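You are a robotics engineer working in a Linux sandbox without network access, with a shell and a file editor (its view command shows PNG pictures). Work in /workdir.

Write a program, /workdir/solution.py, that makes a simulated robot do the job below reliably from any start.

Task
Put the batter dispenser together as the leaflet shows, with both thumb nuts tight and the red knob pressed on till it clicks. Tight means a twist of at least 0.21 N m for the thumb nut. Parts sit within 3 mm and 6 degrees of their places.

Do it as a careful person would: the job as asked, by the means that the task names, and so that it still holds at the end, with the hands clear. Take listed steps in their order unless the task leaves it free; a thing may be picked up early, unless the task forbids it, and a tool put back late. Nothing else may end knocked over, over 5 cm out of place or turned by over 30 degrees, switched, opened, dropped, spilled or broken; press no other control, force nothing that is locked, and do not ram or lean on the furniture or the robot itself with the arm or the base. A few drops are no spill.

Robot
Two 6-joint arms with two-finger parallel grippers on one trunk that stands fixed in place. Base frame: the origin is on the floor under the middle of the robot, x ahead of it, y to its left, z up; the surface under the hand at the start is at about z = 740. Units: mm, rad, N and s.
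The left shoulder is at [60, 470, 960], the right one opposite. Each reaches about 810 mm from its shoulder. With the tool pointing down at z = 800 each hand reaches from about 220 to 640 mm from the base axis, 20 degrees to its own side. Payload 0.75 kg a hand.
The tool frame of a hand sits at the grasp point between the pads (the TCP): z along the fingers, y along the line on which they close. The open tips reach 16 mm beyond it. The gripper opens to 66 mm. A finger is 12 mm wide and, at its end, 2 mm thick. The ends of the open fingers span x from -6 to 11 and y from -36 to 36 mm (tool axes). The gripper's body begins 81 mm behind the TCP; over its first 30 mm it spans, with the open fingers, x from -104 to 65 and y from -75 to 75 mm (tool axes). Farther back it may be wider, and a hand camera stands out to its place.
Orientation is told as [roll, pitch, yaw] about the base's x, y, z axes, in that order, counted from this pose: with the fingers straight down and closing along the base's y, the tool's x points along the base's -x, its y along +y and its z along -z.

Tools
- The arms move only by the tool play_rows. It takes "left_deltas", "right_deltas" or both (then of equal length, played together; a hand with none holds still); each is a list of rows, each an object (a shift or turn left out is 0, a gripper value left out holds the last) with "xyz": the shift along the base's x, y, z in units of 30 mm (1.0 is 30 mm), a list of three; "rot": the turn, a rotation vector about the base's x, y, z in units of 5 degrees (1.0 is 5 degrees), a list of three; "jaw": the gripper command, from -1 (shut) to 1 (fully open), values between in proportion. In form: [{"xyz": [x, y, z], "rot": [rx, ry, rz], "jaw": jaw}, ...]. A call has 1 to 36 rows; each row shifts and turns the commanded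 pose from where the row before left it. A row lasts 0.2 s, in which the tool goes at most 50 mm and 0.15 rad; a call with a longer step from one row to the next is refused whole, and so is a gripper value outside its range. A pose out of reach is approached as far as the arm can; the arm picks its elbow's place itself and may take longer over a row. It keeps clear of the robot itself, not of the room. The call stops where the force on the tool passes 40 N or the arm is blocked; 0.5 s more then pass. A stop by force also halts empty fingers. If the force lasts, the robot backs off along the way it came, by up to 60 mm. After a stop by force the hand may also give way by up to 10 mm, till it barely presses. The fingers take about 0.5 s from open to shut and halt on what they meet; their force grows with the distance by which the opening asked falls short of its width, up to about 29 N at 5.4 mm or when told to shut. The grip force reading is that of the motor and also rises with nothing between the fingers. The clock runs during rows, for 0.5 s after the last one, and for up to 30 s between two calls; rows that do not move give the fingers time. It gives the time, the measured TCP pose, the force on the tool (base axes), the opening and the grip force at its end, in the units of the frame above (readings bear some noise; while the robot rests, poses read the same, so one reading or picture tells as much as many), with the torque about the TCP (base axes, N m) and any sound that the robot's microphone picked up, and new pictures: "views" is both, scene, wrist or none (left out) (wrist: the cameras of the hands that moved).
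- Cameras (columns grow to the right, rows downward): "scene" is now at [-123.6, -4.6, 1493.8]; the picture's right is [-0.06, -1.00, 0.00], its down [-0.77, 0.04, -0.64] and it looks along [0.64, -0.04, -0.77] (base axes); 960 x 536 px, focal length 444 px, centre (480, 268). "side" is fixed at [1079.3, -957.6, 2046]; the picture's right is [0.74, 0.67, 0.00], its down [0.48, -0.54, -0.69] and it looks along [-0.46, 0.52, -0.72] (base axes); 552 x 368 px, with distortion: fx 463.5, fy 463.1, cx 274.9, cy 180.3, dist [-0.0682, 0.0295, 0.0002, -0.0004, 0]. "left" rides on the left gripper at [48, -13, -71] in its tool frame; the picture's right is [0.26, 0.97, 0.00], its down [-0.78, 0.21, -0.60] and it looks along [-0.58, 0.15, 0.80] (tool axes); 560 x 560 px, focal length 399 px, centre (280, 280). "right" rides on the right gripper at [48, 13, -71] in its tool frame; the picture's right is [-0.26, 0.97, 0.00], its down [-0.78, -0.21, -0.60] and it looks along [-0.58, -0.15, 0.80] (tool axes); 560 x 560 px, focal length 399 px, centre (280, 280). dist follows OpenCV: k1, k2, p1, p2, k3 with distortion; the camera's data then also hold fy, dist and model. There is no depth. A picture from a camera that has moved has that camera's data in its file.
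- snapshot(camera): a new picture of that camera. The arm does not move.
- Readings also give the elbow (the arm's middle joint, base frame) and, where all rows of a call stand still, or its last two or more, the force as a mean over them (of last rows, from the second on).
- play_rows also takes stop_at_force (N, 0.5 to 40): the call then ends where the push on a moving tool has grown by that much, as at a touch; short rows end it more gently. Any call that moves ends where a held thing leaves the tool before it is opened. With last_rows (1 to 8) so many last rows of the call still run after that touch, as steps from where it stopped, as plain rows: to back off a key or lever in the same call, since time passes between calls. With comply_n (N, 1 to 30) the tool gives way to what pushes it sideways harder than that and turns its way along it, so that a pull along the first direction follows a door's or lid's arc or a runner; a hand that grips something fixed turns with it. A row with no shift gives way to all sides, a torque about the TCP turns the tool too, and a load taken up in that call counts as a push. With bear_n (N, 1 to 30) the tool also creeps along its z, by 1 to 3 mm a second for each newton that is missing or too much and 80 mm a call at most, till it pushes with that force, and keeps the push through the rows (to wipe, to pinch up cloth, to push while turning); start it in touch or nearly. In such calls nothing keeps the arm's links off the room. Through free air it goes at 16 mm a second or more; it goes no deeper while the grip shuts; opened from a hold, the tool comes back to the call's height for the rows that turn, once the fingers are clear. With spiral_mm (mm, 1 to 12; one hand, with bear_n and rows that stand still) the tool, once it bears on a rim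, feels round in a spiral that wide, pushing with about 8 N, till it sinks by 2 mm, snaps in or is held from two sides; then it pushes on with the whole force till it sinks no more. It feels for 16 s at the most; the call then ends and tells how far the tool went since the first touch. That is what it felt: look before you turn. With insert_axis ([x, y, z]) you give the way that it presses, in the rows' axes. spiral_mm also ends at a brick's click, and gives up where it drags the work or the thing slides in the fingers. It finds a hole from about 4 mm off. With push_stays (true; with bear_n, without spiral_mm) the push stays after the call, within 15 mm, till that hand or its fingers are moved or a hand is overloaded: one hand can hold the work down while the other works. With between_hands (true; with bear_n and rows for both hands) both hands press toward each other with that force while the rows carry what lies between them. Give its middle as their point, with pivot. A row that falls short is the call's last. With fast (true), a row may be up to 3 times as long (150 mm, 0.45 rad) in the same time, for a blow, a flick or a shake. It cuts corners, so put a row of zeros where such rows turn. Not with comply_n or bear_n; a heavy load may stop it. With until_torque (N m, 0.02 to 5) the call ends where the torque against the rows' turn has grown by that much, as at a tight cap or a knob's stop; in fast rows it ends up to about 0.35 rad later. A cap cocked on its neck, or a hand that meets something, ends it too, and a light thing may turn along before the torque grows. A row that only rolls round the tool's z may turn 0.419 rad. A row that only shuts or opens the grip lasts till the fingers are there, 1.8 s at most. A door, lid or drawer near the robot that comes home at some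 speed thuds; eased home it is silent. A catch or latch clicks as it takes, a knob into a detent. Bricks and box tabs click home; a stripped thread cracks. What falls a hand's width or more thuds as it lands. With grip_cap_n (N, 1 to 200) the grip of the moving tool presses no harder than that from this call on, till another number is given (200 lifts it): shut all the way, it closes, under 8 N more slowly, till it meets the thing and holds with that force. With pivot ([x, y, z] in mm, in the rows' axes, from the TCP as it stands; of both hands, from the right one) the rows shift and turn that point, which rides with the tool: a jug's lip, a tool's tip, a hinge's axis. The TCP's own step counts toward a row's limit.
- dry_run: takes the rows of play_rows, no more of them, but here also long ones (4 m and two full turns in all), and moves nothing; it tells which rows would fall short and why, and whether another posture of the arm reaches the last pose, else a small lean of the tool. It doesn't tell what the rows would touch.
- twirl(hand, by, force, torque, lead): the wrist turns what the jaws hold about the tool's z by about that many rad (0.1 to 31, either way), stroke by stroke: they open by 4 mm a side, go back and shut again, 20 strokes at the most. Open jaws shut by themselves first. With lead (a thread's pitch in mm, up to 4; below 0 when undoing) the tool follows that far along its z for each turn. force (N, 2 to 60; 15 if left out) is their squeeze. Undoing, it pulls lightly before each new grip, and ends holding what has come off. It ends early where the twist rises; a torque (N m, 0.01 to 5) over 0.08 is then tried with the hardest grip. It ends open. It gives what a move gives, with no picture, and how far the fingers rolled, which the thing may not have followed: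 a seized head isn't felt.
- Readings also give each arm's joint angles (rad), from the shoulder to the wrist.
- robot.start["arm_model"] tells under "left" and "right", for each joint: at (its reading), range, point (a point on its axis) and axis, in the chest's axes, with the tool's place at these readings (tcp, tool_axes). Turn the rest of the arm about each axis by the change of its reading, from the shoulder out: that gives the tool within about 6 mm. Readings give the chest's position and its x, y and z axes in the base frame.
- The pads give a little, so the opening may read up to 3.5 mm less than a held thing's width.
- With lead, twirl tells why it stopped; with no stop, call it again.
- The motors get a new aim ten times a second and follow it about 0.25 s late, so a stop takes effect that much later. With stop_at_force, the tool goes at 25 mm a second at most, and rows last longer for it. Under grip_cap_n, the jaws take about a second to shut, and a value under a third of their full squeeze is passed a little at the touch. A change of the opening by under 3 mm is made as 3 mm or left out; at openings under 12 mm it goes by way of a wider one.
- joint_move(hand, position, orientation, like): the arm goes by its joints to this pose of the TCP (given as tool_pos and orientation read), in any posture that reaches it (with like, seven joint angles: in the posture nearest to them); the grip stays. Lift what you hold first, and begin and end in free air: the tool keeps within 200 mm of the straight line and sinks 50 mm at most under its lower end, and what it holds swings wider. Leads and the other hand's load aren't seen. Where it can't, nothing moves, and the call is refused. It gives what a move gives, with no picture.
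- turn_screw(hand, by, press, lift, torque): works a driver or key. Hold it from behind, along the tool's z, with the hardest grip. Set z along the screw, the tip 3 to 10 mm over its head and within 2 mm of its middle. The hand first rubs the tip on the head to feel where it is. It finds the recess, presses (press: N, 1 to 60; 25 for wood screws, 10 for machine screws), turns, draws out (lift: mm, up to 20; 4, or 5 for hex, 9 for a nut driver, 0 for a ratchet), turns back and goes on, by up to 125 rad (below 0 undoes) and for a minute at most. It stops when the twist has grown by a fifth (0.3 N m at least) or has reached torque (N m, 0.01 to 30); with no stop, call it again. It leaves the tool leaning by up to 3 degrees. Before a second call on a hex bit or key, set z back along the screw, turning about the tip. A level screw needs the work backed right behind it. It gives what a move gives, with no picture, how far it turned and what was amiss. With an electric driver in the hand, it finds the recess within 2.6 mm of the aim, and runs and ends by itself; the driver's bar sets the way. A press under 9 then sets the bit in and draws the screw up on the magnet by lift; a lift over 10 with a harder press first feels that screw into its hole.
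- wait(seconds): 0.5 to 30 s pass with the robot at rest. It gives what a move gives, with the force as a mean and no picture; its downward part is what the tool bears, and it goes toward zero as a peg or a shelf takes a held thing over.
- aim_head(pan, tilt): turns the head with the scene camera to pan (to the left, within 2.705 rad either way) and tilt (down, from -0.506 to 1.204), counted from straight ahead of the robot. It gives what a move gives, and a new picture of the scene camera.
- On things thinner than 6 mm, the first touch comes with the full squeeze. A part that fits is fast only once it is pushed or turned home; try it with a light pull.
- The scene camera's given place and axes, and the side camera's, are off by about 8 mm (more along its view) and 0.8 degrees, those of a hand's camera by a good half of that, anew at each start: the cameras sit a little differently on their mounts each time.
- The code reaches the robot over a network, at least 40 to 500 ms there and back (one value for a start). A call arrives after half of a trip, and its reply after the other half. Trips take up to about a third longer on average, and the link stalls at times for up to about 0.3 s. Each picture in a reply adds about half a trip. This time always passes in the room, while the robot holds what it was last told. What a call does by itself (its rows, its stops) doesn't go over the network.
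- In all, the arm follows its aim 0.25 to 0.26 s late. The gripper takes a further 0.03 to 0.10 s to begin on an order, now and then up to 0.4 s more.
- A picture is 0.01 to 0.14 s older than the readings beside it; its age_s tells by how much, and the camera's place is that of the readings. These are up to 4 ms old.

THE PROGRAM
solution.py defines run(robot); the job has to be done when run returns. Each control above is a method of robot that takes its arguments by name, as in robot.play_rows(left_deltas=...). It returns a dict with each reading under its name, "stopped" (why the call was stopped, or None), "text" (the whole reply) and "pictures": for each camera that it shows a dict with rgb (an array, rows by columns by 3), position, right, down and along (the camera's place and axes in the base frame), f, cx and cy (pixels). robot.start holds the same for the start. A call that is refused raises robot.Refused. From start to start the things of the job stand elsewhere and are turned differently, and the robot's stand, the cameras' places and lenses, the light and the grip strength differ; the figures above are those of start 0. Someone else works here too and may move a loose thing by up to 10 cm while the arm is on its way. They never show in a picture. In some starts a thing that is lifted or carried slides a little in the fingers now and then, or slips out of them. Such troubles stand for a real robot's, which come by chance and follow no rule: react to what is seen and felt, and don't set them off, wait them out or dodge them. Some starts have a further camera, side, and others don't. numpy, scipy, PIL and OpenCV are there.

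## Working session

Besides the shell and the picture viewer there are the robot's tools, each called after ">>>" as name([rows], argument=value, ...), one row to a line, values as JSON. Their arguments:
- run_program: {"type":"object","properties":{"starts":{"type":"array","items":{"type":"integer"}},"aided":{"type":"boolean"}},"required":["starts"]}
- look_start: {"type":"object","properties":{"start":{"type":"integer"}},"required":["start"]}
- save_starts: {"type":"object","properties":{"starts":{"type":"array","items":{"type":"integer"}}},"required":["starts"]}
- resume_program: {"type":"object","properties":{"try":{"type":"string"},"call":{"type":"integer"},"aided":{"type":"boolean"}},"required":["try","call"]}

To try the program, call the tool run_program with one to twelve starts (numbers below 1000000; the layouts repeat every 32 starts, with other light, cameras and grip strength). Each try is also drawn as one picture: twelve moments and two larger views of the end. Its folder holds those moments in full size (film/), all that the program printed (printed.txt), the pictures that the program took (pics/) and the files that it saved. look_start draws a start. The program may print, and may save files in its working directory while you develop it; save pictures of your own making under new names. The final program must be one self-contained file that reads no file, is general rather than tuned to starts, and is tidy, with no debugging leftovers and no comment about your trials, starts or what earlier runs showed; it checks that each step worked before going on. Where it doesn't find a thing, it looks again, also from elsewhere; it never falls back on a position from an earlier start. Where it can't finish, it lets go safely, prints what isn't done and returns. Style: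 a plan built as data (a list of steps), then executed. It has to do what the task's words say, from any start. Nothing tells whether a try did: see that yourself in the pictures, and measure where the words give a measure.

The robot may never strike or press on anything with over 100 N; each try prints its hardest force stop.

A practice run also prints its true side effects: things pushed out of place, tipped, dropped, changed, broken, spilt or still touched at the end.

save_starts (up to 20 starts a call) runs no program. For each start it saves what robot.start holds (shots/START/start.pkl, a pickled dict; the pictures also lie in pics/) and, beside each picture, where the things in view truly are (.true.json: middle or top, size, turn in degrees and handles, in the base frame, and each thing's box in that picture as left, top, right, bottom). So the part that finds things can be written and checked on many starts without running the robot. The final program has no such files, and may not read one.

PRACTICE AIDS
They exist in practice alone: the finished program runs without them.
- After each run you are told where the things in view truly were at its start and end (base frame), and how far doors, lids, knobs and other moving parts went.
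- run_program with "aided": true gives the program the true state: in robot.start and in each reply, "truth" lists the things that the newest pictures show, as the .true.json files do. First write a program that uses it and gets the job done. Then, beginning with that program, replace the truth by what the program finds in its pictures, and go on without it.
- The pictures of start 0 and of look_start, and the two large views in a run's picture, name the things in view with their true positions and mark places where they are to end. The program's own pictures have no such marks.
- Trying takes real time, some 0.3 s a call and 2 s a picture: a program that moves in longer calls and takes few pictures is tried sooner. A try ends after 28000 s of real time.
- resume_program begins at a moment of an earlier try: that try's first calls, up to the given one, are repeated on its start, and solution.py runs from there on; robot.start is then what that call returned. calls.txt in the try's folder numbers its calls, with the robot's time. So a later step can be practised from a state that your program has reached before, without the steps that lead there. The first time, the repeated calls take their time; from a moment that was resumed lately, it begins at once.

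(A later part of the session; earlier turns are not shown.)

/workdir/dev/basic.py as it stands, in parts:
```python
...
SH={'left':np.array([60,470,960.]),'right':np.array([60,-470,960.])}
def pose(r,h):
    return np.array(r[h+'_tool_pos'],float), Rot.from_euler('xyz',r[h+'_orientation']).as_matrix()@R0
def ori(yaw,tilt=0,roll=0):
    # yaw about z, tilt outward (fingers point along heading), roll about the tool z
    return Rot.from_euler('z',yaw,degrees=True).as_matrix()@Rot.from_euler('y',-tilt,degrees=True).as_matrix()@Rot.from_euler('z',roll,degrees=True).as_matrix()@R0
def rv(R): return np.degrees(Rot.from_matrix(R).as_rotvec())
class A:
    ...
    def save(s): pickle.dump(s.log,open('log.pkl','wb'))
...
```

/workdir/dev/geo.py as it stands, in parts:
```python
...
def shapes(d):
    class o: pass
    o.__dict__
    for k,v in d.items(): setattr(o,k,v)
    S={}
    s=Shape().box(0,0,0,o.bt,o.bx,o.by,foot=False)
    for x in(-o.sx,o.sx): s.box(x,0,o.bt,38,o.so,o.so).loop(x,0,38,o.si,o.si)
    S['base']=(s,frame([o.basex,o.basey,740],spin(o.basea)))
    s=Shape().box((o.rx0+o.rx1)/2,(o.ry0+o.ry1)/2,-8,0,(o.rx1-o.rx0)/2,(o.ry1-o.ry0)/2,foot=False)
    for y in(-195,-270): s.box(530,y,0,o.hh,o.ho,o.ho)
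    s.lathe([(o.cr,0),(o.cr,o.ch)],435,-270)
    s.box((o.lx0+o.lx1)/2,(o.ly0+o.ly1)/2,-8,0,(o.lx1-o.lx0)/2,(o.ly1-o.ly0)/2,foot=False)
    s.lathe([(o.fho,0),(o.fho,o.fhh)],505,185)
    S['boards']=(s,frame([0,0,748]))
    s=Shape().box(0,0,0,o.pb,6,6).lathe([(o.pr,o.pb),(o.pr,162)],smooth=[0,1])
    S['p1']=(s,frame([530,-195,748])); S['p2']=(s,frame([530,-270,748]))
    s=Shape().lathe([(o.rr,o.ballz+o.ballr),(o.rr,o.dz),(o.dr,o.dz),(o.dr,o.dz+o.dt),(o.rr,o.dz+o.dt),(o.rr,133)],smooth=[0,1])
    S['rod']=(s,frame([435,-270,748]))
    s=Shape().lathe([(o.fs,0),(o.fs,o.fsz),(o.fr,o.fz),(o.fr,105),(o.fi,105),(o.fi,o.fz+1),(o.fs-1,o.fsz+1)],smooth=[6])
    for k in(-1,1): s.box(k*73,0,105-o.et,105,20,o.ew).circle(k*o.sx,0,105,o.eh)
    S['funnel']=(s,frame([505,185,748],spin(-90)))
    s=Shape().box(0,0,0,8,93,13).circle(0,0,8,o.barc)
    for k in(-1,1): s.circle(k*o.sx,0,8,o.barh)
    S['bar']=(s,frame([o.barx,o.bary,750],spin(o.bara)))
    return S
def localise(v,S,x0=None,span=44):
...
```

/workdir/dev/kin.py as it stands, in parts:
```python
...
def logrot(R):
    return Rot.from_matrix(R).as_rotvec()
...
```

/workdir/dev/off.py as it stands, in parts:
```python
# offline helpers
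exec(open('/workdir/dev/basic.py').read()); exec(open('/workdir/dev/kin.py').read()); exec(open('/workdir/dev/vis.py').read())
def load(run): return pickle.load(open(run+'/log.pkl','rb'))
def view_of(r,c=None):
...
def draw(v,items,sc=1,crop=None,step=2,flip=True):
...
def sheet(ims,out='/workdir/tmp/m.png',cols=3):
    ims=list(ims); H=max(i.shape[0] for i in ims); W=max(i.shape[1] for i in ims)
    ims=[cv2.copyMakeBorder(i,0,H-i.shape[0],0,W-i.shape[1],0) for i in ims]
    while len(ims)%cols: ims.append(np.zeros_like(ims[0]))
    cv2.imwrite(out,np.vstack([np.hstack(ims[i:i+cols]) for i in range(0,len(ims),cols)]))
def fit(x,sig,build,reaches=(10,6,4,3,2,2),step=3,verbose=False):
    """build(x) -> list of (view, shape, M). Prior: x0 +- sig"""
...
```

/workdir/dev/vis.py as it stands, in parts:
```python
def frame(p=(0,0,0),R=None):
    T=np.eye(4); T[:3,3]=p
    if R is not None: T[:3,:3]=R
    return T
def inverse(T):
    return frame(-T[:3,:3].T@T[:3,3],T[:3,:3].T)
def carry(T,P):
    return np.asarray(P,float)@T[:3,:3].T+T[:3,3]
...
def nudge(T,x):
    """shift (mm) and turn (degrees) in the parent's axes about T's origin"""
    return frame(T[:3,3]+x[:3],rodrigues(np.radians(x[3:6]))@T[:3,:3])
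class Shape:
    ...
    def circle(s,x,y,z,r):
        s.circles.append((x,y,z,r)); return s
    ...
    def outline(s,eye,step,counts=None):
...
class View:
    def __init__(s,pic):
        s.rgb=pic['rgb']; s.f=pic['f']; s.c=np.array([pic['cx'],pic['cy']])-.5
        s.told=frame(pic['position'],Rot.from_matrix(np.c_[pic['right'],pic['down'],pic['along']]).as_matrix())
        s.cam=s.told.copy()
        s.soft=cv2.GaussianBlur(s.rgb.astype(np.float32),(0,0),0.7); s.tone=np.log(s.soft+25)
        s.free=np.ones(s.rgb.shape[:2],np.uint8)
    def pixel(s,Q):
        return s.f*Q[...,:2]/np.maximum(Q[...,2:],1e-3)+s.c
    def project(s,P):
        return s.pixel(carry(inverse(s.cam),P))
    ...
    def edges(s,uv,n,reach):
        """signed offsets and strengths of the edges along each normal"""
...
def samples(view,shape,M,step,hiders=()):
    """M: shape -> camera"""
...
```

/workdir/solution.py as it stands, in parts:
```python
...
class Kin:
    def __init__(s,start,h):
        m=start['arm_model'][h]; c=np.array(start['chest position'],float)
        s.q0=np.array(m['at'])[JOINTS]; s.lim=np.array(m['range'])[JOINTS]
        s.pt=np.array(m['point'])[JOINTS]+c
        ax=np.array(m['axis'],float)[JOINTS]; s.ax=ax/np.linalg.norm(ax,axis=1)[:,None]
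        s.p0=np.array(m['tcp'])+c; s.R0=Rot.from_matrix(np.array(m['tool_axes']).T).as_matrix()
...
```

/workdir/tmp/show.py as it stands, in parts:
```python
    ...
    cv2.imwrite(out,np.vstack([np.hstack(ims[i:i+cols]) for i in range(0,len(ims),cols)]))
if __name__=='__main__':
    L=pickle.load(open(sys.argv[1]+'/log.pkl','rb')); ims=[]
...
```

View /workdir/tmp/m.png

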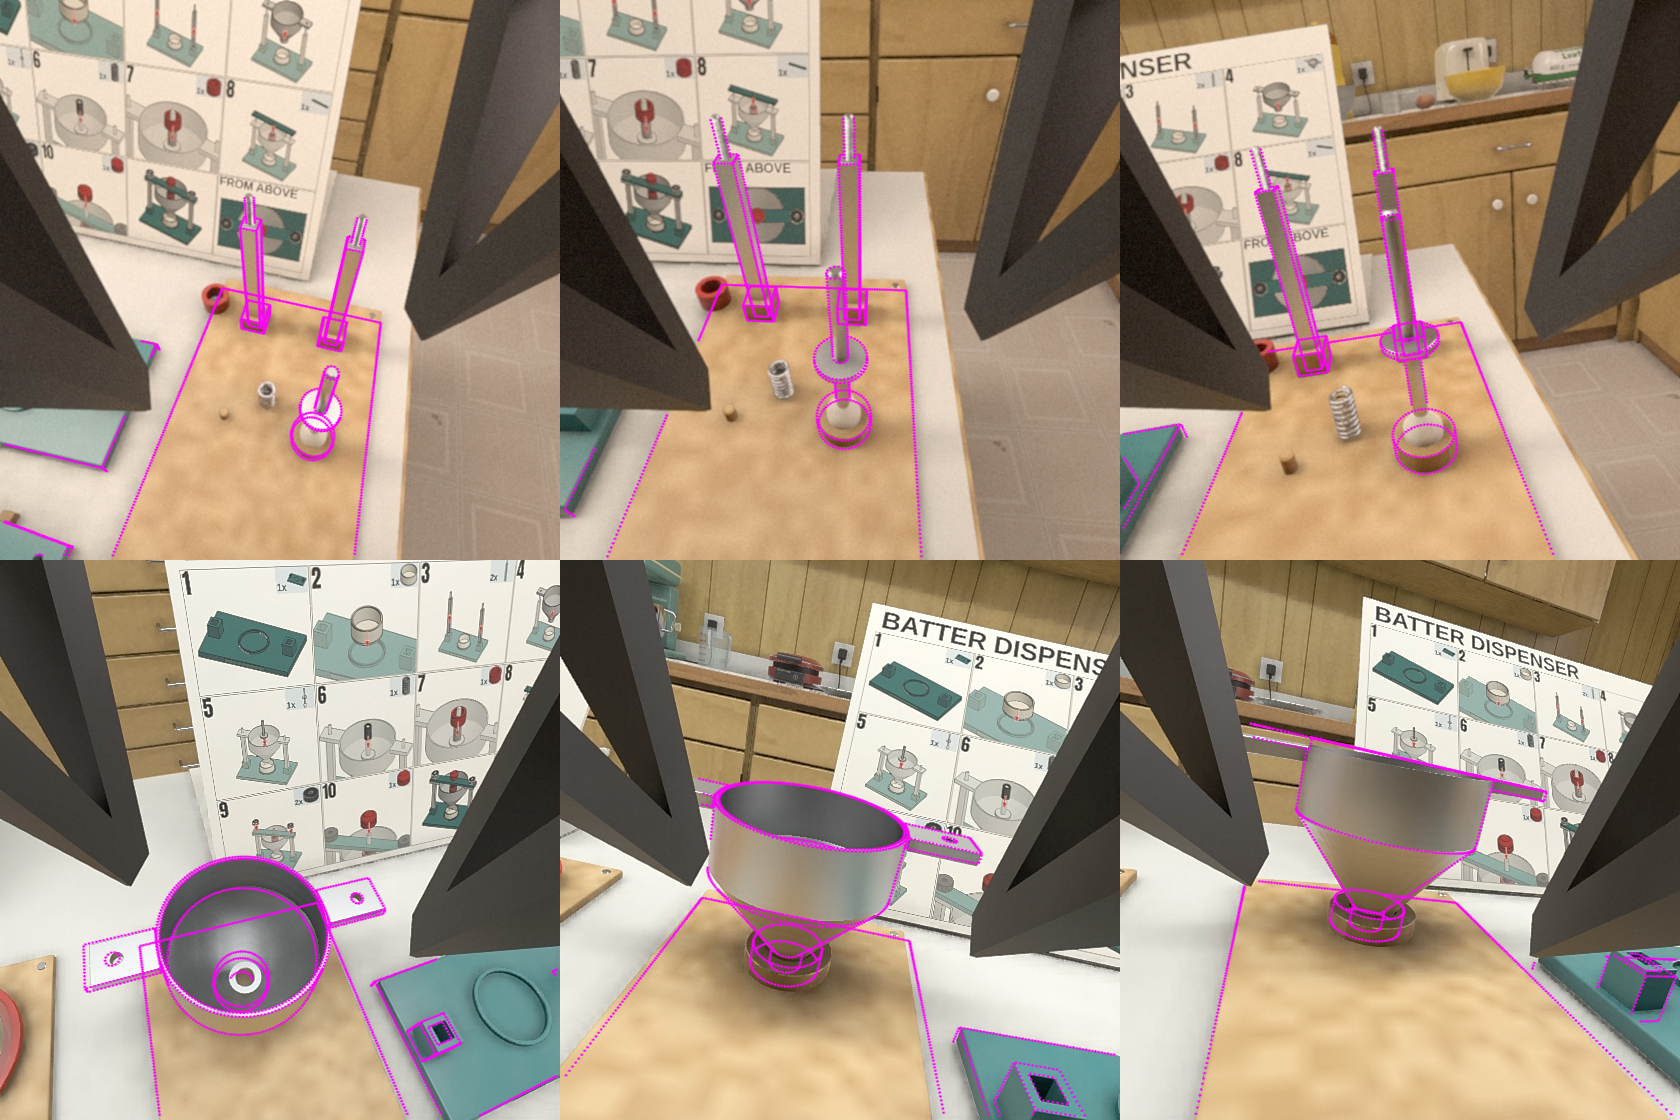

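```bash
cd /workdir; cat >> dev/geo.py <<'E'
def ba(vs,D,free,shapes,reaches=(6,4,3,2,2),step=2.5,sigd=1.5):
    D=dict(D); D0=dict(D); nd=len(free); n=nd+6*len(vs)
    for reach in reaches:
        S=shapes(D); Sp=[shapes({**D,k:D[k]+.02}) for k in free]
        Js=[];OFF=[];G=[]
        for k,v in enumerate(vs):
            Ms={nm:inverse(v.cam)@T for nm,(sh,T) in S.items()}
            for nm,(sh,T) in S.items():
                M=Ms[nm]
                P,uv,nr,ok,ns=samples(v,sh,M,step,[(S[o][0],Ms[o]) for o in S if o!=nm])
                if ok.sum()==0: continue
                off,g=v.edges(uv[ok],nr[ok],reach); OFF.append(off); G.append(g/(g+.05)*(g>.012))
                J=np.zeros((ok.sum(),n)); eye=inverse(M)[:3,3]
                for j,s2 in enumerate(Sp):
                    a,T2=s2[nm]
                    if a.lines==sh.lines and a.circles==sh.circles and a.cones==sh.cones and (T2==T).all(): continue
                    P2=a.outline(eye,step,ns)[0][ok]
                    J[:,j]=np.nan_to_num(((v.project(carry(T2,P2))-uv[ok])*nr[ok]).sum(1)/.02)
                for j in range(6):
                    J[:,nd+6*k+j]=((v.pixel(carry(inverse(nudge(v.cam,np.eye(6)[j]*.01))@T,P[ok]))-uv[ok])*nr[ok]).sum(1)/.01
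                Js.append(J)
        J=np.vstack(Js); off=np.vstack(OFF); g=np.vstack(G); dx=np.zeros(n)
        sig=np.r_[[sigd]*nd,[5,5,5,2,2,2]*len(vs)]; cur=np.r_[[D[k]-D0[k] for k in free],np.zeros(6*len(vs))]
        for sc in np.geomspace(reach*.5,max(reach*.2,.6),8):
            e=off-(J@dx)[:,None]; w=g*np.exp(-.5*(e/sc)**2)
            tot=w.sum(1); tgt=(w*off).sum(1)/(tot+1e-9); W=tot/(tot+.25)*np.minimum(1,w.max(1)*1.5)/max(sc,1)**2*.3
            H=J.T@(W[:,None]*J)+np.diag(1/sig**2)
            dx=np.linalg.solve(H,J.T@(W*tgt)-cur/sig**2)
        for j,k in enumerate(free): D[k]+=dx[j]
        for k,v in enumerate(vs): v.cam=nudge(v.cam,dx[nd+6*k:nd+6*k+6])
    sd=np.sqrt(np.diag(np.linalg.inv(H)))
    print(' '.join(f'{k}={D[k]:.2f}({sd[j]:.2f})' for j,k in enumerate(free)), 'q',np.mean((g*np.exp(-.5*((off-(J@dx)[:,None])/.8)**2)).max(1)))
    return D
E
sed -i 's/s.box(k\*73,0,105-o.et,105,20,o.ew).circle(k\*o.sx,0,105,o.eh)/s.box(k*73,0,o.ez-o.et,o.ez,20,o.ew).circle(k*o.sx,0,o.ez,o.eh)/; s/rx1=560/rx1=570,ez=103/; s/lx1=560/lx1=570/; s/lx0=270/lx0=270/' dev/geo.py
cat > tmp/g3.py <<'E'
exec(open('dev/off.py').read()); exec(open('dev/geo.py').read())
L=load('runs/005_start1')
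cams=pickle.load(open('tmp/cams5.pkl','rb')); vs={}
for i,c in cams.items(): vs[i]=view_of(L[i]); vs[i].cam=c
free=[k for k in D if k not in 'ro ri rh pegx pegy ballr ballz fin'.split()]
for it in range(2):
    D=ba(list(vs.values()),D,free,shapes,reaches=(12,8,6,4,3,2),sigd=3)
pickle.dump((D,{i:v.cam for i,v in vs.items()}),open('tmp/cams5b.pkl','wb'))
S=shapes(D)
for i,v in vs.items():
    E=v.cam@inverse(v.told)@v.tool
    print(i,E[:3,3]-v.tool[:3,3],rv(E[:3,:3]@v.tool[:3,:3].T))
def dr(i,c,sc=2): return draw(vs[i],[(sh,inverse(vs[i].cam)@T) for sh,T in S.values()],sc,c,step=3)
sheet([dr(10,(60,70,340,450)),dr(32,(170,70,480,280)),dr(37,(130,110,440,350)),dr(38,(130,160,440,400))],cols=2)
E
time python3 tmp/g3.py
```

```text
bt=13.88(0.08) bx=94.25(0.07) by=54.21(0.05) sx=77.99(0.05) so=10.89(0.03) si=6.14(0.06) rx0=271.73(0.24) rx1=573.95(0.22) ez=104.86(0.09) ry0=-314.65(0.13) ry1=-150.26(0.09) lx0=275.49(0.24) lx1=573.84(0.20) ly0=99.80(0.11) ly1=263.98(0.15) ho=11.33(0.06) hh=19.29(0.19) cr=15.85(0.13) ch=11.31(0.37) pb=136.66(0.23) pr=1.12(0.11) rr=3.90(0.06) dz=71.22(0.44) dt=1.48(0.45) dr=13.52(0.10) fr=52.83(0.07) fi=52.86(0.07) fz=66.58(0.12) fs=10.56(0.33) fsz=7.97(0.44) ew=12.94(0.08) et=7.32(0.16) eh=3.75(0.14) fho=27.32(0.10) fhh=12.48(0.16) barh=3.37(0.10) barc=4.71(0.13) barx=311.41(0.11) bary=-28.01(0.13) bara=-91.57(0.04) basex=423.18(0.09) basey=-20.38(0.09) basea=-87.51(0.03) q 0.5513482521612244
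bt=13.88(0.08) bx=94.26(0.07) by=54.21(0.05) sx=77.99(0.05) so=10.89(0.03) si=6.14(0.06) rx0=275.68(0.20) rx1=574.01(0.23) ez=104.88(0.09) ry0=-314.65(0.14) ry1=-150.25(0.09) lx0=275.56(0.23) lx1=573.92(0.20) ly0=99.82(0.11) ly1=264.01(0.15) ho=11.32(0.06) hh=19.32(0.19) cr=15.82(0.13) ch=11.31(0.37) pb=136.67(0.23) pr=1.12(0.11) rr=3.90(0.06) dz=71.36(0.45) dt=1.36(0.45) dr=13.52(0.10) fr=52.83(0.07) fi=52.87(0.07) fz=66.60(0.12) fs=10.18(0.31) fsz=7.50(0.43) ew=12.95(0.08) et=7.33(0.16) eh=3.76(0.14) fho=27.32(0.10) fhh=12.49(0.16) barh=3.37(0.10) barc=4.72(0.12) barx=311.44(0.11) bary=-28.00(0.13) bara=-91.57(0.04) basex=423.20(0.09) basey=-20.38(0.09) basea=-87.51(0.03) q 0.5530083841631485
2 [4.4  2.46 1.1 ] [-0.88 -0.59 -1.39]
3 [4.02 3.   1.2 ] [-1.06 -0.72 -1.26]
4 [2.76 4.04 1.24] [-1.31 -0.96 -1.32]
7 [3.01 3.28 3.31] [-0.37 -0.35 -0.98]
8 [3.18 2.84 2.06] [-0.59 -0.51 -0.99]
10 [0.1  4.99 3.86] [ 0.52  0.03 -0.44]
12 [2.97 3.93 0.74] [-0.33 -0.64 -0.77]
13 [1.29 5.2  1.96] [ 0.13 -0.05 -0.49]
14 [2.6  1.92 1.02] [ 1.08 -0.44  0.06]
16 [ 2.52  5.42 -0.71] [-0.98 -1.43 -1.21]
17 [ 4.07  2.55 -0.8 ] [-0.77 -0.72 -1.31]
19 [ 3.73  2.73 -1.28] [-0.94 -0.97 -1.12]
20 [0.82 5.14 2.28] [-0.36 -0.6  -0.89]
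22 [ 3.27  6.01 -0.43] [-1.21 -1.18 -1.58]
24 [-1.05  5.68 -0.21] [-0.42 -1.97 -1.07]
25 [-0.01  5.85 -0.8 ] [-0.53 -1.9  -1.04]
26 [-1.1   6.17  2.21] [-0.26 -1.13 -0.93]
27 [-0.4   5.32  0.23] [-0.68 -2.01 -0.93]
28 [2.14 3.19 1.56] [ 0.15 -1.42 -1.08]
29 [0.77 6.02 1.81] [-0.45 -1.2  -0.88]
32 [-0.8  -9.68 -1.74] [-3.74 -2.05 -2.43]
33 [ 0.48 -7.86 -1.18] [-3.78 -1.85 -2.62]
34 [-2.63 -8.21 -3.71] [-3.79 -2.01 -2.52]
35 [-3.01 -8.97 -1.76] [-3.22 -6.22 -1.51]
37 [ -8.42 -13.82  -0.63] [-2.49  1.01 -3.02]
38 [-16.59  -1.05 -11.54] [-0.89  2.75 -1.65]
real	0m19.797s
user	0m23.524s
sys	0m0.840s
```

View /workdir/tmp/m.png

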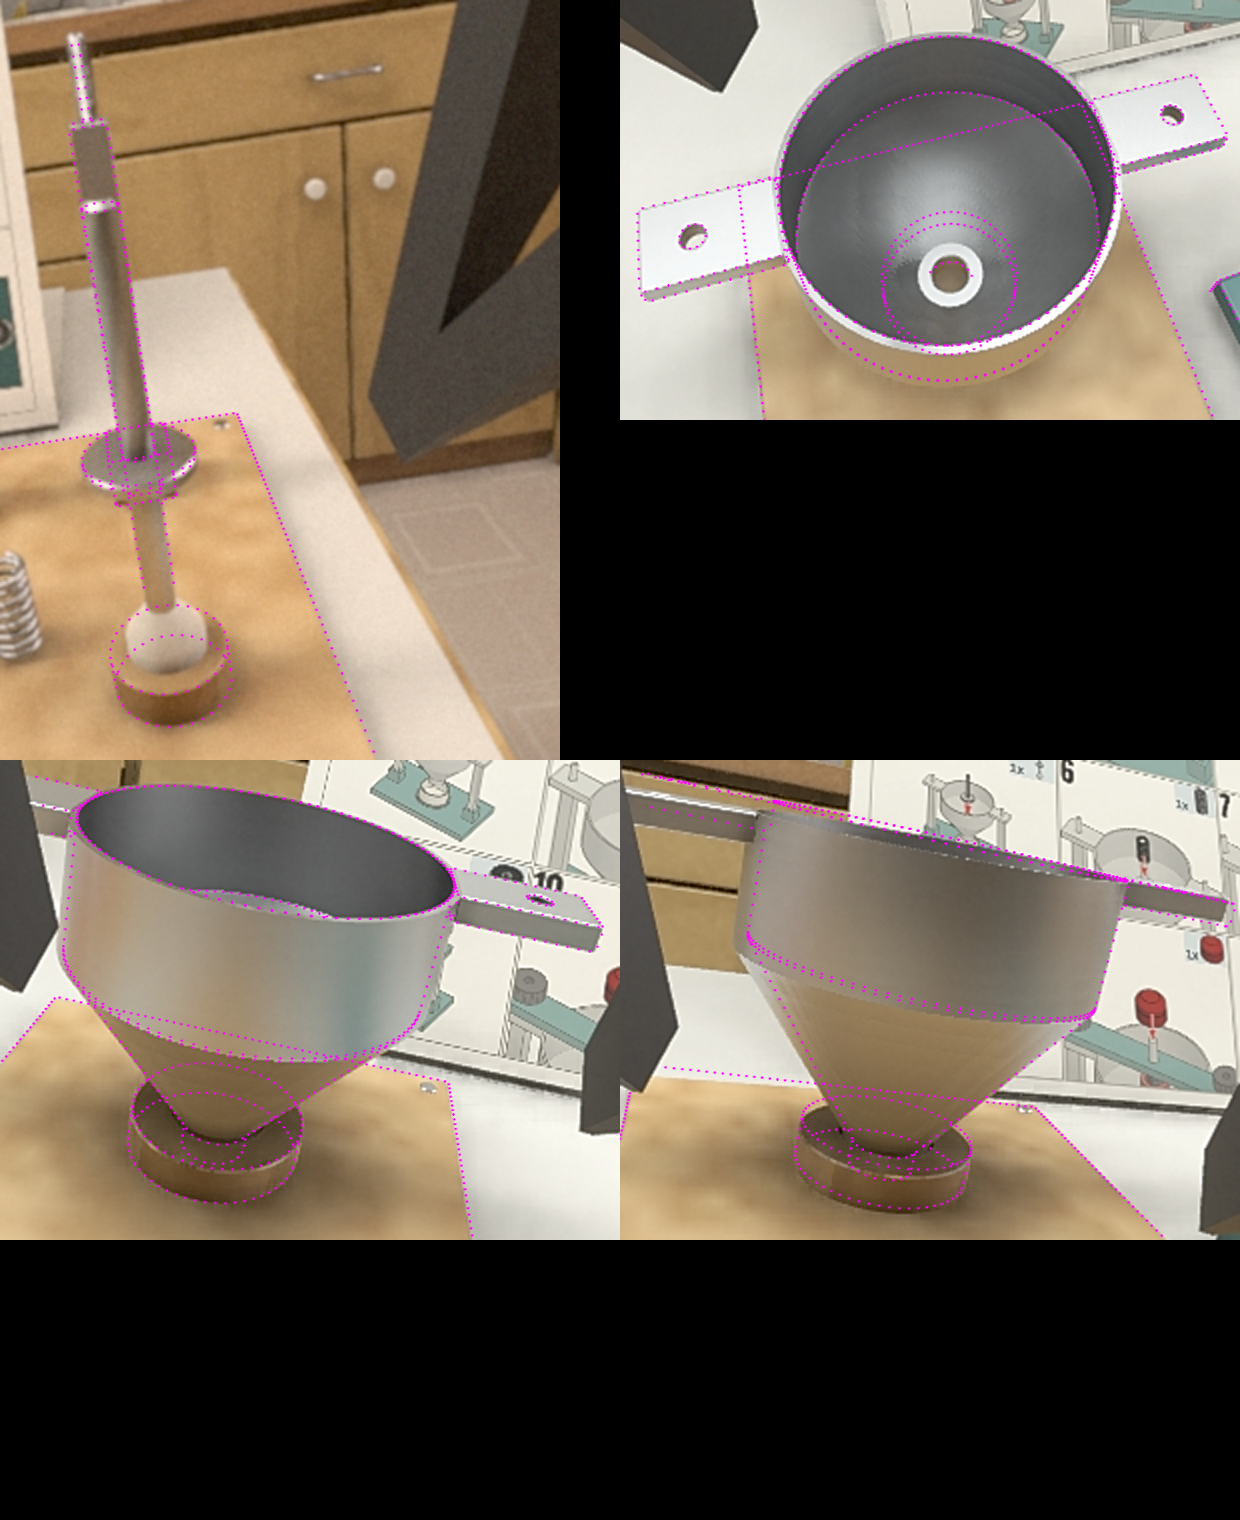

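```bash
cd /workdir; cat > dev/arm0.py <<'E'
def ry(a):
    c,s=np.cos(a),np.sin(a); o=np.zeros_like(c)
    return np.stack([c,o,s,o,o+1,o,-s,o,c],-1).reshape(np.shape(a)+(3,3))
def rz(a):
    c,s=np.cos(a),np.sin(a); o=np.zeros_like(c)
    return np.stack([c,-s,o,s,c,o,o,o,o+1],-1).reshape(np.shape(a)+(3,3))
class Links:
    def __init__(s,start,h):
        m=start['arm_model'][h]; pt=np.array(m['point']); at=m['at']
        s.S=pt[1]+start['chest position']
        s.L1=np.linalg.norm(pt[3]-pt[1]); s.L2=np.linalg.norm(pt[5]-pt[3]); s.L3=np.linalg.norm(m['tcp']-pt[5])
        d=pt[3]-pt[1]; heading=np.arctan2(*(pt[5]-pt[1])[1::-1])
        s.bend=np.arctan2(d[0]*np.cos(heading)+d[1]*np.sin(heading),d[2])-at[1]
    def fk(s,q):
        q=np.asarray(q,float); A=rz(q[...,0])
        E=s.S+s.L1*(A@ry(q[...,1]+s.bend))[...,2]
        F=A@ry(q[...,1]+q[...,2]); W=E+s.L2*F[...,2]
        R=F@rz(q[...,3])@ry(q[...,4])@rz(q[...,5])
        return W+s.L3*R[...,2],R,E,W
    def ik(s,p,R):
        W=p-s.L3*R[...,2]-s.S
        q1=np.arctan2(W[...,1],W[...,0]); r=np.hypot(W[...,0],W[...,1]); h=W[...,2]
        with np.errstate(invalid='ignore'): e=np.arccos((r*r+h*h-s.L1**2-s.L2**2)/(2*s.L1*s.L2))
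        q2=np.arctan2(r,h)-np.arctan2(s.L2*np.sin(e),s.L1+s.L2*np.cos(e))-s.bend; q3=e+s.bend
        M=np.swapaxes(rz(q1)@ry(q2+q3),-1,-2)@R
        return np.stack([q1,q2,q3,np.arctan2(M[...,1,2],M[...,0,2]),np.arccos(np.clip(M[...,2,2],-1,1)),np.arctan2(M[...,2,1],-M[...,2,0])],-1)
LO=np.array([-2,-1.2,.5,-1.7,.3,-2.8]); HI=np.array([2,1.17,2.7,1.7,2.1,2.8])
def fine(q): return bool(np.all((q>LO)&(q<HI)))
class B(A):
    def __init__(s,robot):
        s.K={h:Links(robot.start,h) for h in SH}
        s.aim={h:s.K[h].ik(*pose(robot.start,h)) for h in SH}
        A.__init__(s,robot)
    def keep(s,r,tag=''):
        A.keep(s,r,tag); s.log[-1]['aim']=dict(s.aim)
    def q(s,h): return s.K[h].ik(*pose(s.r,h))
    def jrows(s,h,qs):
        p,R=s.K[h].fk(np.vstack([s.aim[h],qs]))[:2]
        return [{'xyz':list((p[i+1]-p[i])/30),'rot':list(rv(R[i+1]@R[i].T)/5)} for i in range(len(qs))]
    def jpath(s,h,q,step=35):
        qs=np.linspace(s.aim[h],q,21); p,R=s.K[h].fk(qs)[:2]
        n=max(np.linalg.norm(np.diff(p,axis=0),axis=1).max()*20/step,max(np.linalg.norm(rv(R[i+1]@R[i].T)) for i in range(20))*20/7.5)
        return np.linspace(s.aim[h],q,int(n)+2)[1:]
    def jgo(s,h,q,views='none',tag='',jaw=None,pause=1,check=True,step=35,**kw):
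        qs=s.jpath(h,q,step)
        while len(qs):
            part,qs=qs[:33],qs[33:]
            rows=s.jrows(h,part)
            if check:
                d=s.robot.dry_run(**{h+'_deltas':rows})
                if 'short' in d['text']: print('dry',d['text']); return False
            if jaw is not None: rows[0]['jaw']=jaw
            s.r=s.robot.play_rows(**{h+'_deltas':rows+[{}]*pause},views=views if not len(qs) else 'none',**kw)
            s.aim[h]=part[-1]
            if s.r['stopped'] or 'out of reach' in s.r['text']:
                print('STOP',s.r['stopped'],[k for k in s.r if 'reach' in k]); s.aim[h]=s.q(h); s.keep(s.r,tag); return False
        s.keep(s.r,tag)
        return True
E
cat > dev/e3.py <<'E'
def run(robot):
    a=B(robot); rng=np.random.default_rng(1)
    T={t['name']:np.array(t['centre']) for t in robot.start['truth']}
    rod=T['valve rod']; dx,dy=rod[0]-435,rod[1]+270
    park={h:a.K[h].ik(np.array([330,np.sign(SH[h][1])*430,1050.]),ori(0)) for h in SH}
    for h in SH: a.jgo(h,park[h])
    for h in SH:
        K=a.K[h]; sg=np.sign(SH[h][1]); n=0
        while n<42:
            p=np.array([rng.uniform(230,480)+dx,rng.uniform(-130,300)*sg+dy-25,rng.uniform(950,1010) if n<26 else rng.uniform(830,900)])
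            if n>=26 and (p[0]>375+dx or (p[1]-dy>90 and p[0]>330+dx) or (p[1]-dy<-130 and p[0]>300+dx)): continue
            d=p-SH[h]; yaw=np.degrees(np.arctan2(d[1],d[0]))+rng.uniform(-45,45)
            tilt=rng.choice([0,rng.uniform(-10,40)]); roll=rng.uniform(-70,70)*(tilt==0)
            R=ori(yaw,tilt,roll); q=K.ik(p,R)
            if not fine(q): continue
            c=p+R@[48,0,-71]; dirn=R@[-.35,0,.94]; hit=c+dirn*(745-c[2])/dirn[2]
            if not(300<hit[0]-dx<560 and -280<hit[1]-dy<230): continue
            if n>=26 and abs(yaw+roll)<60 and p[0]>330+dx and abs(p[1]-dy+25)>60: continue
            if n>=26:
                cur=K.fk(a.aim[h]); 
                if n==26:
                    qq=K.ik(np.array([p[0],p[1],970]),R)
                    if not fine(qq) or not a.jgo(h,qq): continue
            if a.jgo(h,q,views='wrist',tag='cal',pause=2): n+=1
        p,R=K.fk(a.aim[h])[:2]
        a.jgo(h,K.ik(p+[-20,0,0]*1+np.array([0,0,100]) if 0 else p+np.array([0,0,100]),R)) if fine(K.ik(p+np.array([0,0,100]),R)) else None
        a.jgo(h,park[h])
        for jaw in(.5,0,-.5,-1,1):
            a.jgo(h,park[h]+1e-4*jaw,views='wrist',tag='jaw',jaw=jaw,pause=5,check=False)
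    a.save()
E
cat dev/basic.py dev/arm0.py dev/e3.py > solution.py; python3 - <<'E'
exec(open('/workdir/solution.py').read())
d=pickle.load(open('shots/1/start.pkl','rb'))
for h in SH:
    K=Links(d,h); print(vars(K)); print(K.ik(*pose(d,h)).round(3),d[h+'_joint angles'])
E
```

```text
{'S': array([ 60.1, 470. , 960.1]), 'L1': np.float64(305.8691550320169), 'L2': np.float64(299.98458293719034), 'L3': np.float64(199.83383096963334), 'bend': np.float64(0.19602637212366358)}
[-1.11  0.61  0.72  0.    1.83 -1.1 ] [1.105, 0.606, 0.0, 0.721, 0.0, 1.833, 1.1]
{'S': array([  60.1, -470. ,  960.1]), 'L1': np.float64(305.80001635055544), 'L2': np.float64(300.04236367553165), 'L3': np.float64(199.72496088371128), 'bend': np.float64(0.19593957381240268)}
[0.25 0.17 1.4  0.   1.59 0.24] [0.246, 0.171, 0.0, 1.396, 0.002, 1.59, 0.243]
```

>>> run_program(starts=[1,22], aided=true)

```text
start 1: the program ran to its end; ended at 277 s after 194 calls; force stops 0; side effects: none; picture: runs/006_start1/film.png
truly, at the start (base frame, mm): dispenser base middle [423.0, -20.0, 759.0], turned -88.0 degrees; drip catcher middle [309.0, 282.0, 758.0], turned 113.0 degrees; square post middle [530.0, -195.0, 829.0], turned -90.0 degrees; square post middle [530.0, -270.0, 829.0], turned -90.0 degrees; batter funnel middle [505.0, 185.0, 800.0], turned -90.0 degrees; valve rod middle [435.0, -270.0, 815.0], turned -90.0 degrees; coil spring middle [456.0, -226.0, 763.0], turned -14.0 degrees; portion ring middle [540.0, -151.0, 757.0], turned -80.0 degrees; bridge bar middle [311.0, -28.0, 754.0], turned -92.0 degrees; thumb nut middle [255.0, -57.0, 748.0], turned -75.0 degrees; thumb nut middle [335.0, 147.0, 756.0], turned 78.0 degrees; lift knob middle [254.0, -176.0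, 751.0], turned 4.0 degrees
truly, at the end (base frame, mm): dispenser base middle [423.0, -20.0, 759.0], turned -88.0 degrees; drip catcher middle [309.0, 282.0, 758.0], turned 113.0 degrees; square post middle [530.0, -195.0, 829.0], turned -90.0 degrees; square post middle [530.0, -270.0, 829.0], turned -90.0 degrees; batter funnel middle [505.0, 185.0, 800.0], turned -90.0 degrees; valve rod middle [435.0, -270.0, 815.0], turned -90.0 degrees; coil spring middle [456.0, -226.0, 763.0], turned -14.0 degrees; portion ring middle [540.0, -151.0, 757.0], turned -80.0 degrees; bridge bar middle [311.0, -28.0, 754.0], turned -92.0 degrees; thumb nut middle [255.0, -57.0, 748.0], turned -75.0 degrees; thumb nut middle [335.0, 147.0, 756.0], turned 78.0 degrees; lift knob middle [254.0, -176.0, 751.0], turned 4.0 degrees; number ball middle [315.0, 420.0, 762.0], turned -90.0 degrees; number ball middle [370.0, 447.0, 762.0], turned -90.0 degrees; number ball middle [315.0, 475.0, 762.0], turned -90.0 degrees; number ball middle [370.0, 392.0, 762.0], turned -90.0 degrees

start 22: the program ran to its end; ended at 306 s after 194 calls; force stops 0; side effects: none; picture: runs/006_start22/film.png
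truly, at the start (base frame, mm): dispenser base middle [413.0, 16.0, 759.0], turned -84.0 degrees; drip catcher middle [377.0, 356.0, 753.0], turned -17.0 degrees; square post middle [530.0, -145.0, 829.0], turned -90.0 degrees; square post middle [530.0, -220.0, 829.0], turned -90.0 degrees; batter funnel middle [505.0, 235.0, 800.0], turned -90.0 degrees; valve rod middle [435.0, -220.0, 815.0], turned -90.0 degrees; coil spring middle [556.0, 52.0, 755.0], turned 100.0 degrees; portion ring middle [251.0, -183.0, 749.0], turned -35.0 degrees; bridge bar middle [292.0, 19.0, 754.0], turned -88.0 degrees; thumb nut middle [396.0, 207.0, 756.0], turned -46.0 degrees; thumb nut middle [333.0, 204.0, 756.0], turned -120.0 degrees; lift knob middle [421.0, -273.0, 757.0], turned 12.0 degrees; number ball middle [315.0, 415.0, 762.0], turned -90.0 degrees; number ball middle [370.0, 442.0, 762.0], turned -90.0 degrees; number ball middle [315.0, 470.0, 762.0], turned -90.0 degrees; upper globe half middle [510.0, 455.0, 785.0], turned -90.0 degrees
truly, at the end (base frame, mm): dispenser base middle [413.0, 16.0, 759.0], turned -84.0 degrees; drip catcher middle [377.0, 356.0, 753.0], turned -17.0 degrees; square post middle [530.0, -145.0, 829.0], turned -90.0 degrees; square post middle [530.0, -220.0, 829.0], turned -90.0 degrees; batter funnel middle [505.0, 235.0, 800.0], turned -90.0 degrees; valve rod middle [435.0, -220.0, 815.0], turned -90.0 degrees; coil spring middle [556.0, 52.0, 755.0], turned 100.0 degrees; portion ring middle [251.0, -183.0, 749.0], turned -35.0 degrees; bridge bar middle [292.0, 19.0, 754.0], turned -88.0 degrees; thumb nut middle [396.0, 207.0, 756.0], turned -46.0 degrees; thumb nut middle [333.0, 204.0, 756.0], turned -120.0 degrees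; lift knob middle [421.0, -273.0, 757.0], turned 12.0 degrees; number ball middle [315.0, 415.0, 762.0], turned -90.0 degrees; number ball middle [370.0, 442.0, 762.0], turned -90.0 degrees; number ball middle [315.0, 470.0, 762.0], turned -90.0 degrees; number ball middle [370.0, 497.0, 762.0], turned -90.0 degrees
```

```bash
cd /workdir; cat runs/006_start1/printed.txt runs/006_start22/printed.txt | cut -c1-200; cat > tmp/k1.py <<'E'
exec(open('dev/off.py').read()); exec(open('dev/geo.py').read()); exec(open('dev/arm0.py').read())
import sys
run=sys.argv[1]; L=load(run)
D.update(bt=14,bx=94.3,by=54.25,sx=78,so=10.9,si=6.2,rx0=275.4,rx1=574.4,ry0=-314.65,ry1=-150.3,lx0=275.4,lx1=574.4,ly0=100.2,ly1=264.4,ho=11.3,hh=19.3,cr=15.8,ch=11.3,pb=136.7,dz=70,fr=54,fi=52,fz=66.5,fs=12,fsz=8,ez=105,et=7.5,eh=3.75,fho=27.3,fhh=12.5,barh=3.4,barc=4.7)
T={t['name']:t for t in L[0]['truth']}
off=np.array(T['valve rod']['centre'])-[435,-270,815]
b=T['dispenser base']; r=T['bridge bar']
D.update(basex=b['centre'][0]-off[0],basey=b['centre'][1]-off[1],basea=b['yaw'],barx=r['centre'][0]-off[0],bary=r['centre'][1]-off[1],bara=r['yaw'])
def shapes2(D): return {k:(s,frame(off)@T) for k,(s,T) in shapes(D).items()}
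S=shapes2(D)
K={h:Links(L[0],h) for h in SH}
vs=[view_of(r) for r in L if r['tag']=='cal' and r['pictures']]
for v in vs:
    v.q=K[v.hand].ik(*pose(v.r,v.hand)); v.x,v.sd,v.ql,v.sc=localise(v,S,span=56)
def model(v,z):
    p,R=K[v.hand].fk(v.q+np.radians(z[:6]))[:2]
    return frame(p,R)@inverse(v.tool)@v.told@nudge(np.eye(4),z[6:12])
def diff(A,B): return np.r_[A[:3,3]-B[:3,3],rv(A[:3,:3]@B[:3,:3].T)]
for it in range(2):
  for h in SH:
    us=[v for v in vs if v.hand==h]
    z=least_squares(lambda z:np.r_[np.concatenate([diff(v.cam,model(v,z))/[4,4,4,1,1,1] for v in us]),z/([3]*6+[4]*3+[.5]*3)],np.zeros(12),loss='cauchy').x
    print(h,z)
    for v in us:
        v.x,v.sd,v.ql,v.sc=localise(v,S,diff(model(v,z),v.told),span=20)
  D=ba(vs,D,'basex basey basea barx bary bara rx0 rx1 ry0 ry1 lx0 lx1 ly0 ly1 bx by'.split(),shapes2,reaches=(6,3,2)); S=shapes2(D)
out=[]
for v in vs:
    cam0=v.cam
    x,sd,q=fit(np.zeros(6),[10,10,10,4,4,4],lambda x:[(v,sh,inverse(nudge(cam0,x))@T) for sh,T in S.values()],reaches=(3,2))
    out.append(dict(hand=v.hand,q=v.q,cam=v.cam,told=v.told,tool=v.tool,sd=sd,ql=q,aim=v.r['aim'][v.hand]))
pickle.dump((out,K,D),open(run+'/cal.pkl','wb')) if 0 else pickle.dump((out,D),open('tmp/cal_'+run.split('/')[-1]+'.pkl','wb'))
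E
(python3 tmp/k1.py runs/006_start1 > tmp/o1.txt 2>&1 &) ; time OMP_NUM_THREADS=1 python3 tmp/k1.py runs/006_start22; sleep 10; cat tmp/o1.txt
```

```text
bash:  1581 Killed                     OMP_NUM_THREADS=1 python3 tmp/k1.py runs/006_start22

real	3m4.550s
user	2m7.088s
sys	0m23.937s
```

```bash
cd /workdir; pkill -f k1.py; cat tmp/o1.txt; python3 - <<'E'
s=open('dev/geo.py').read()
s=s.replace("Js.append(J)","Js.append(sp.csr_matrix(J))").replace("J=np.vstack(Js)","J=sp.vstack(Js).tocsr()")
s=s.replace("H=J.T@(W[:,None]*J)+np.diag(1/sig**2)","H=(J.T@sp.diags(W)@J).toarray()+np.diag(1/sig**2)")
s=s.replace("OFF.append(off); G.append(g/(g+.05)*(g>.012))","k4=np.argsort(-g,1)[:,:4]; off=np.take_along_axis(off,k4,1); g=np.take_along_axis(g,k4,1); OFF.append(off); G.append(g/(g+.05)*(g>.012))")
s="import scipy.sparse as sp\n"+s
open('dev/geo.py','w').write(s)
s=open('dev/vis.py').read()
s=s.replace("""        s.soft=cv2.GaussianBlur(s.rgb.astype(np.float32),(0,0),0.7); s.tone=np.log(s.soft+25)
""","").replace("    def pixel(s,Q):","""    @property
    def soft(s):
        if getattr(View,'last',(None,))[0] is not s: View.last=(s,cv2.GaussianBlur(s.rgb.astype(np.float32),(0,0),0.7))
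        return View.last[1]
    @property
    def tone(s): return np.log(s.soft+25)
    def pixel(s,Q):""")
open('dev/vis.py','w').write(s)
s=open('dev/off.py').read()
s="import os; os.environ['OMP_NUM_THREADS']='1'; os.environ['OPENBLAS_NUM_THREADS']='1'\n"+s
open('dev/off.py','w').write(s)
E
(python3 tmp/k1.py runs/006_start1 > tmp/o1.txt 2>&1 &) ; time python3 tmp/k1.py runs/006_start22; sleep 15; cat tmp/o1.txt
```

```text
left [-0.02  0.82 -0.51  0.87  0.53  0.42  1.38  2.63  3.1   0.04  0.33  0.19]
right [ 0.39  0.04  0.19 -1.1  -0.61 -1.09 -1.95  0.8   1.29 -0.28 -0.2  -0.15]
basex=413.45(0.04) basey=-33.82(0.04) basea=-83.84(0.02) barx=292.02(0.05) bary=-30.72(0.07) bara=-87.60(0.02) rx0=275.27(0.07) rx1=573.92(0.09) ry0=-314.32(0.07) ry1=-150.18(0.04) lx0=275.67(0.08) lx1=573.96(0.12) ly0=99.86(0.05) ly1=263.72(0.11) bx=94.48(0.03) by=54.00(0.02) q 0.5837868058361485
left [-0.    0.71 -0.37  0.89  0.43  0.45  1.58  2.84  3.55  0.13  0.27  0.17]
right [ 0.33  0.09  0.09 -1.05 -0.57 -1.15 -1.83  1.24  1.2  -0.17 -0.22 -0.16]
basex=413.45(0.04) basey=-33.82(0.04) basea=-83.84(0.02) barx=292.02(0.05) bary=-30.72(0.07) bara=-87.60(0.02) rx0=275.27(0.07) rx1=573.92(0.09) ry0=-314.32(0.07) ry1=-150.18(0.04) lx0=275.67(0.08) lx1=573.95(0.12) ly0=99.85(0.05) ly1=263.70(0.11) bx=94.48(0.03) by=54.00(0.02) q 0.5837562472739459
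left [-0.3  -1.19  1.27 -1.9  -3.84  2.24 -3.09 -2.46  2.85  0.02 -0.07  0.03]
right [ 0.55  0.2  -0.15 -1.08 -0.41  1.98  2.48  3.49  0.1   0.21 -0.44 -0.19]
basex=423.29(0.04) basey=-20.34(0.04) basea=-87.53(0.02) barx=311.62(0.05) bary=-28.19(0.06) bara=-91.57(0.02) rx0=275.42(0.07) rx1=573.91(0.09) ry0=-314.17(0.07) ry1=-149.96(0.05) lx0=275.48(0.08) lx1=574.04(0.12) ly0=100.07(0.05) ly1=264.06(0.10) bx=94.34(0.03) by=54.01(0.02) q 0.5896492803562992
left [-0.25 -1.11  1.21 -1.97 -3.87  2.31 -3.38 -2.39  3.08  0.05 -0.03  0.06]
right [ 0.46  0.16 -0.02 -1.02 -0.57  1.82  2.28  4.01  0.37  0.29 -0.41 -0.19]
basex=423.29(0.04) basey=-20.35(0.04) basea=-87.53(0.02) barx=311.62(0.05) bary=-28.20(0.06) bara=-91.57(0.02) rx0=275.44(0.07) rx1=573.90(0.09) ry0=-314.17(0.07) ry1=-149.96(0.05) lx0=275.48(0.08) lx1=574.03(0.12) ly0=100.07(0.05) ly1=264.05(0.10) bx=94.34(0.03) by=54.01(0.02) q 0.5897408757312286
real	3m13.002s
user	3m2.813s
sys	0m7.869s
```

```bash
cd /workdir; cat > tmp/k2.py <<'E'
exec(open('dev/off.py').read()); exec(open('dev/arm0.py').read())
from scipy.optimize import least_squares
import sys,glob
st=pickle.load(open('shots/1/start.pkl','rb')); K={h:Links(st,h) for h in SH}
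def diff(A,B): return np.r_[A[:3,3]-B[:3,3],rv(A[:3,:3]@B[:3,:3].T)]
def jac(K,q):
    p,R=K.fk(q)[:2]; J=[]
    for j in range(6):
        p2,R2=K.fk(q+1e-5*np.eye(6)[j])[:2]; J.append(np.r_[p2-p,logrot(R2@R.T)]/1e-5)
    return np.array(J).T
import itertools
data={}
for f in sorted(glob.glob('tmp/cal_*.pkl')):
    out,D=pickle.load(open(f,'rb'))
    for h in SH:
        us=[u for u in out if u['hand']==h]; data[f,h]=us
def model(u,z):
    p,R=K[u['hand']].fk(u['q']+np.radians(z[:6]))[:2]
    return frame(p,R)@inverse(u['tool'])@u['told']@nudge(np.eye(4),z[6:12])
if __name__=='__main__':
  W,H=330,200; rows=[]
  for (f,h),us in data.items():
    z=least_squares(lambda z:np.r_[np.concatenate([diff(u['cam'],model(u,z))/[2,2,2,.5,.5,.5] for u in us]),z/([3]*6+[4]*3+[.5]*3)],np.zeros(12),loss='cauchy').x
    res=np.array([diff(u['cam'],model(u,z)) for u in us]); print(f,h,z,'\n rms',1.48*np.median(abs(res),0),np.median([u['sd'] for u in us],0))
    dq=[]
    for u in us:
        Tt=u['cam']@inverse(nudge(np.eye(4),z[6:12]))@inverse(u['told'])@u['tool']
        dq.append(np.degrees(K[h].ik(Tt[:3,3],Tt[:3,:3])-u['q']))
    dq=np.array(dq); Q=np.array([u['q'] for u in us]); E=np.array([u['aim']-u['q'] for u in us])
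    row=[]
    for j in range(6):
        im=np.full((H,W-50,3),255,np.uint8)
        for g in range(-5,6): cv2.line(im,(0,H//2+g*20),(W,H//2+g*20),(220,220,220) if g else (120,120,120),1)
        for q,d,e in zip(Q[:,j],dq[:,j],E[:,j]):
            cv2.circle(im,(int(10+(q-Q[:,j].min())/np.ptp(Q[:,j])*(W-70)),int(H/2-d*20)),3,(0,0,255) if e>np.median(E[:,j]) else (255,0,0),-1)
        cv2.putText(im,f'j{j+1} {Q[:,j].min():.1f}..{Q[:,j].max():.1f}',(3,14),0,.5,(0,0,0)); cv2.rectangle(im,(0,0),(W-51,H-1),(0,0,0))
        row.append(im)
    rows.append(np.hstack(row))
  cv2.imwrite('tmp/m.png',np.vstack(rows))
E
python3 tmp/k2.py
```

```text
tmp/cal_006_start1.pkl left [-0.26 -1.17  1.24 -1.97 -3.91  2.3  -3.54 -2.48  3.32  0.08 -0.02  0.08] 
 rms [1.09 1.81 1.48 0.12 0.11 0.18] [0.45 0.41 0.48 0.07 0.1  0.04]
tmp/cal_006_start1.pkl right [ 0.45  0.15  0.03 -1.01 -0.64  1.79  2.35  4.17  0.32  0.32 -0.45 -0.2 ] 
 rms [0.47 0.52 0.38 0.08 0.08 0.05] [0.49 0.43 0.45 0.08 0.11 0.06]
tmp/cal_006_start22.pkl left [-0.03  0.62 -0.27  0.88  0.41  0.43  1.64  2.79  3.68  0.12  0.32  0.18] 
 rms [0.61 0.61 0.84 0.23 0.11 0.06] [0.47 0.44 0.43 0.08 0.1  0.05]
tmp/cal_006_start22.pkl right [ 0.38  0.08  0.12 -1.01 -0.56 -1.11 -1.85  1.23  1.32 -0.2  -0.25 -0.18] 
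 rms [0.61 0.51 0.35 0.1  0.1  0.05] [0.48 0.36 0.41 0.07 0.1  0.05]
```

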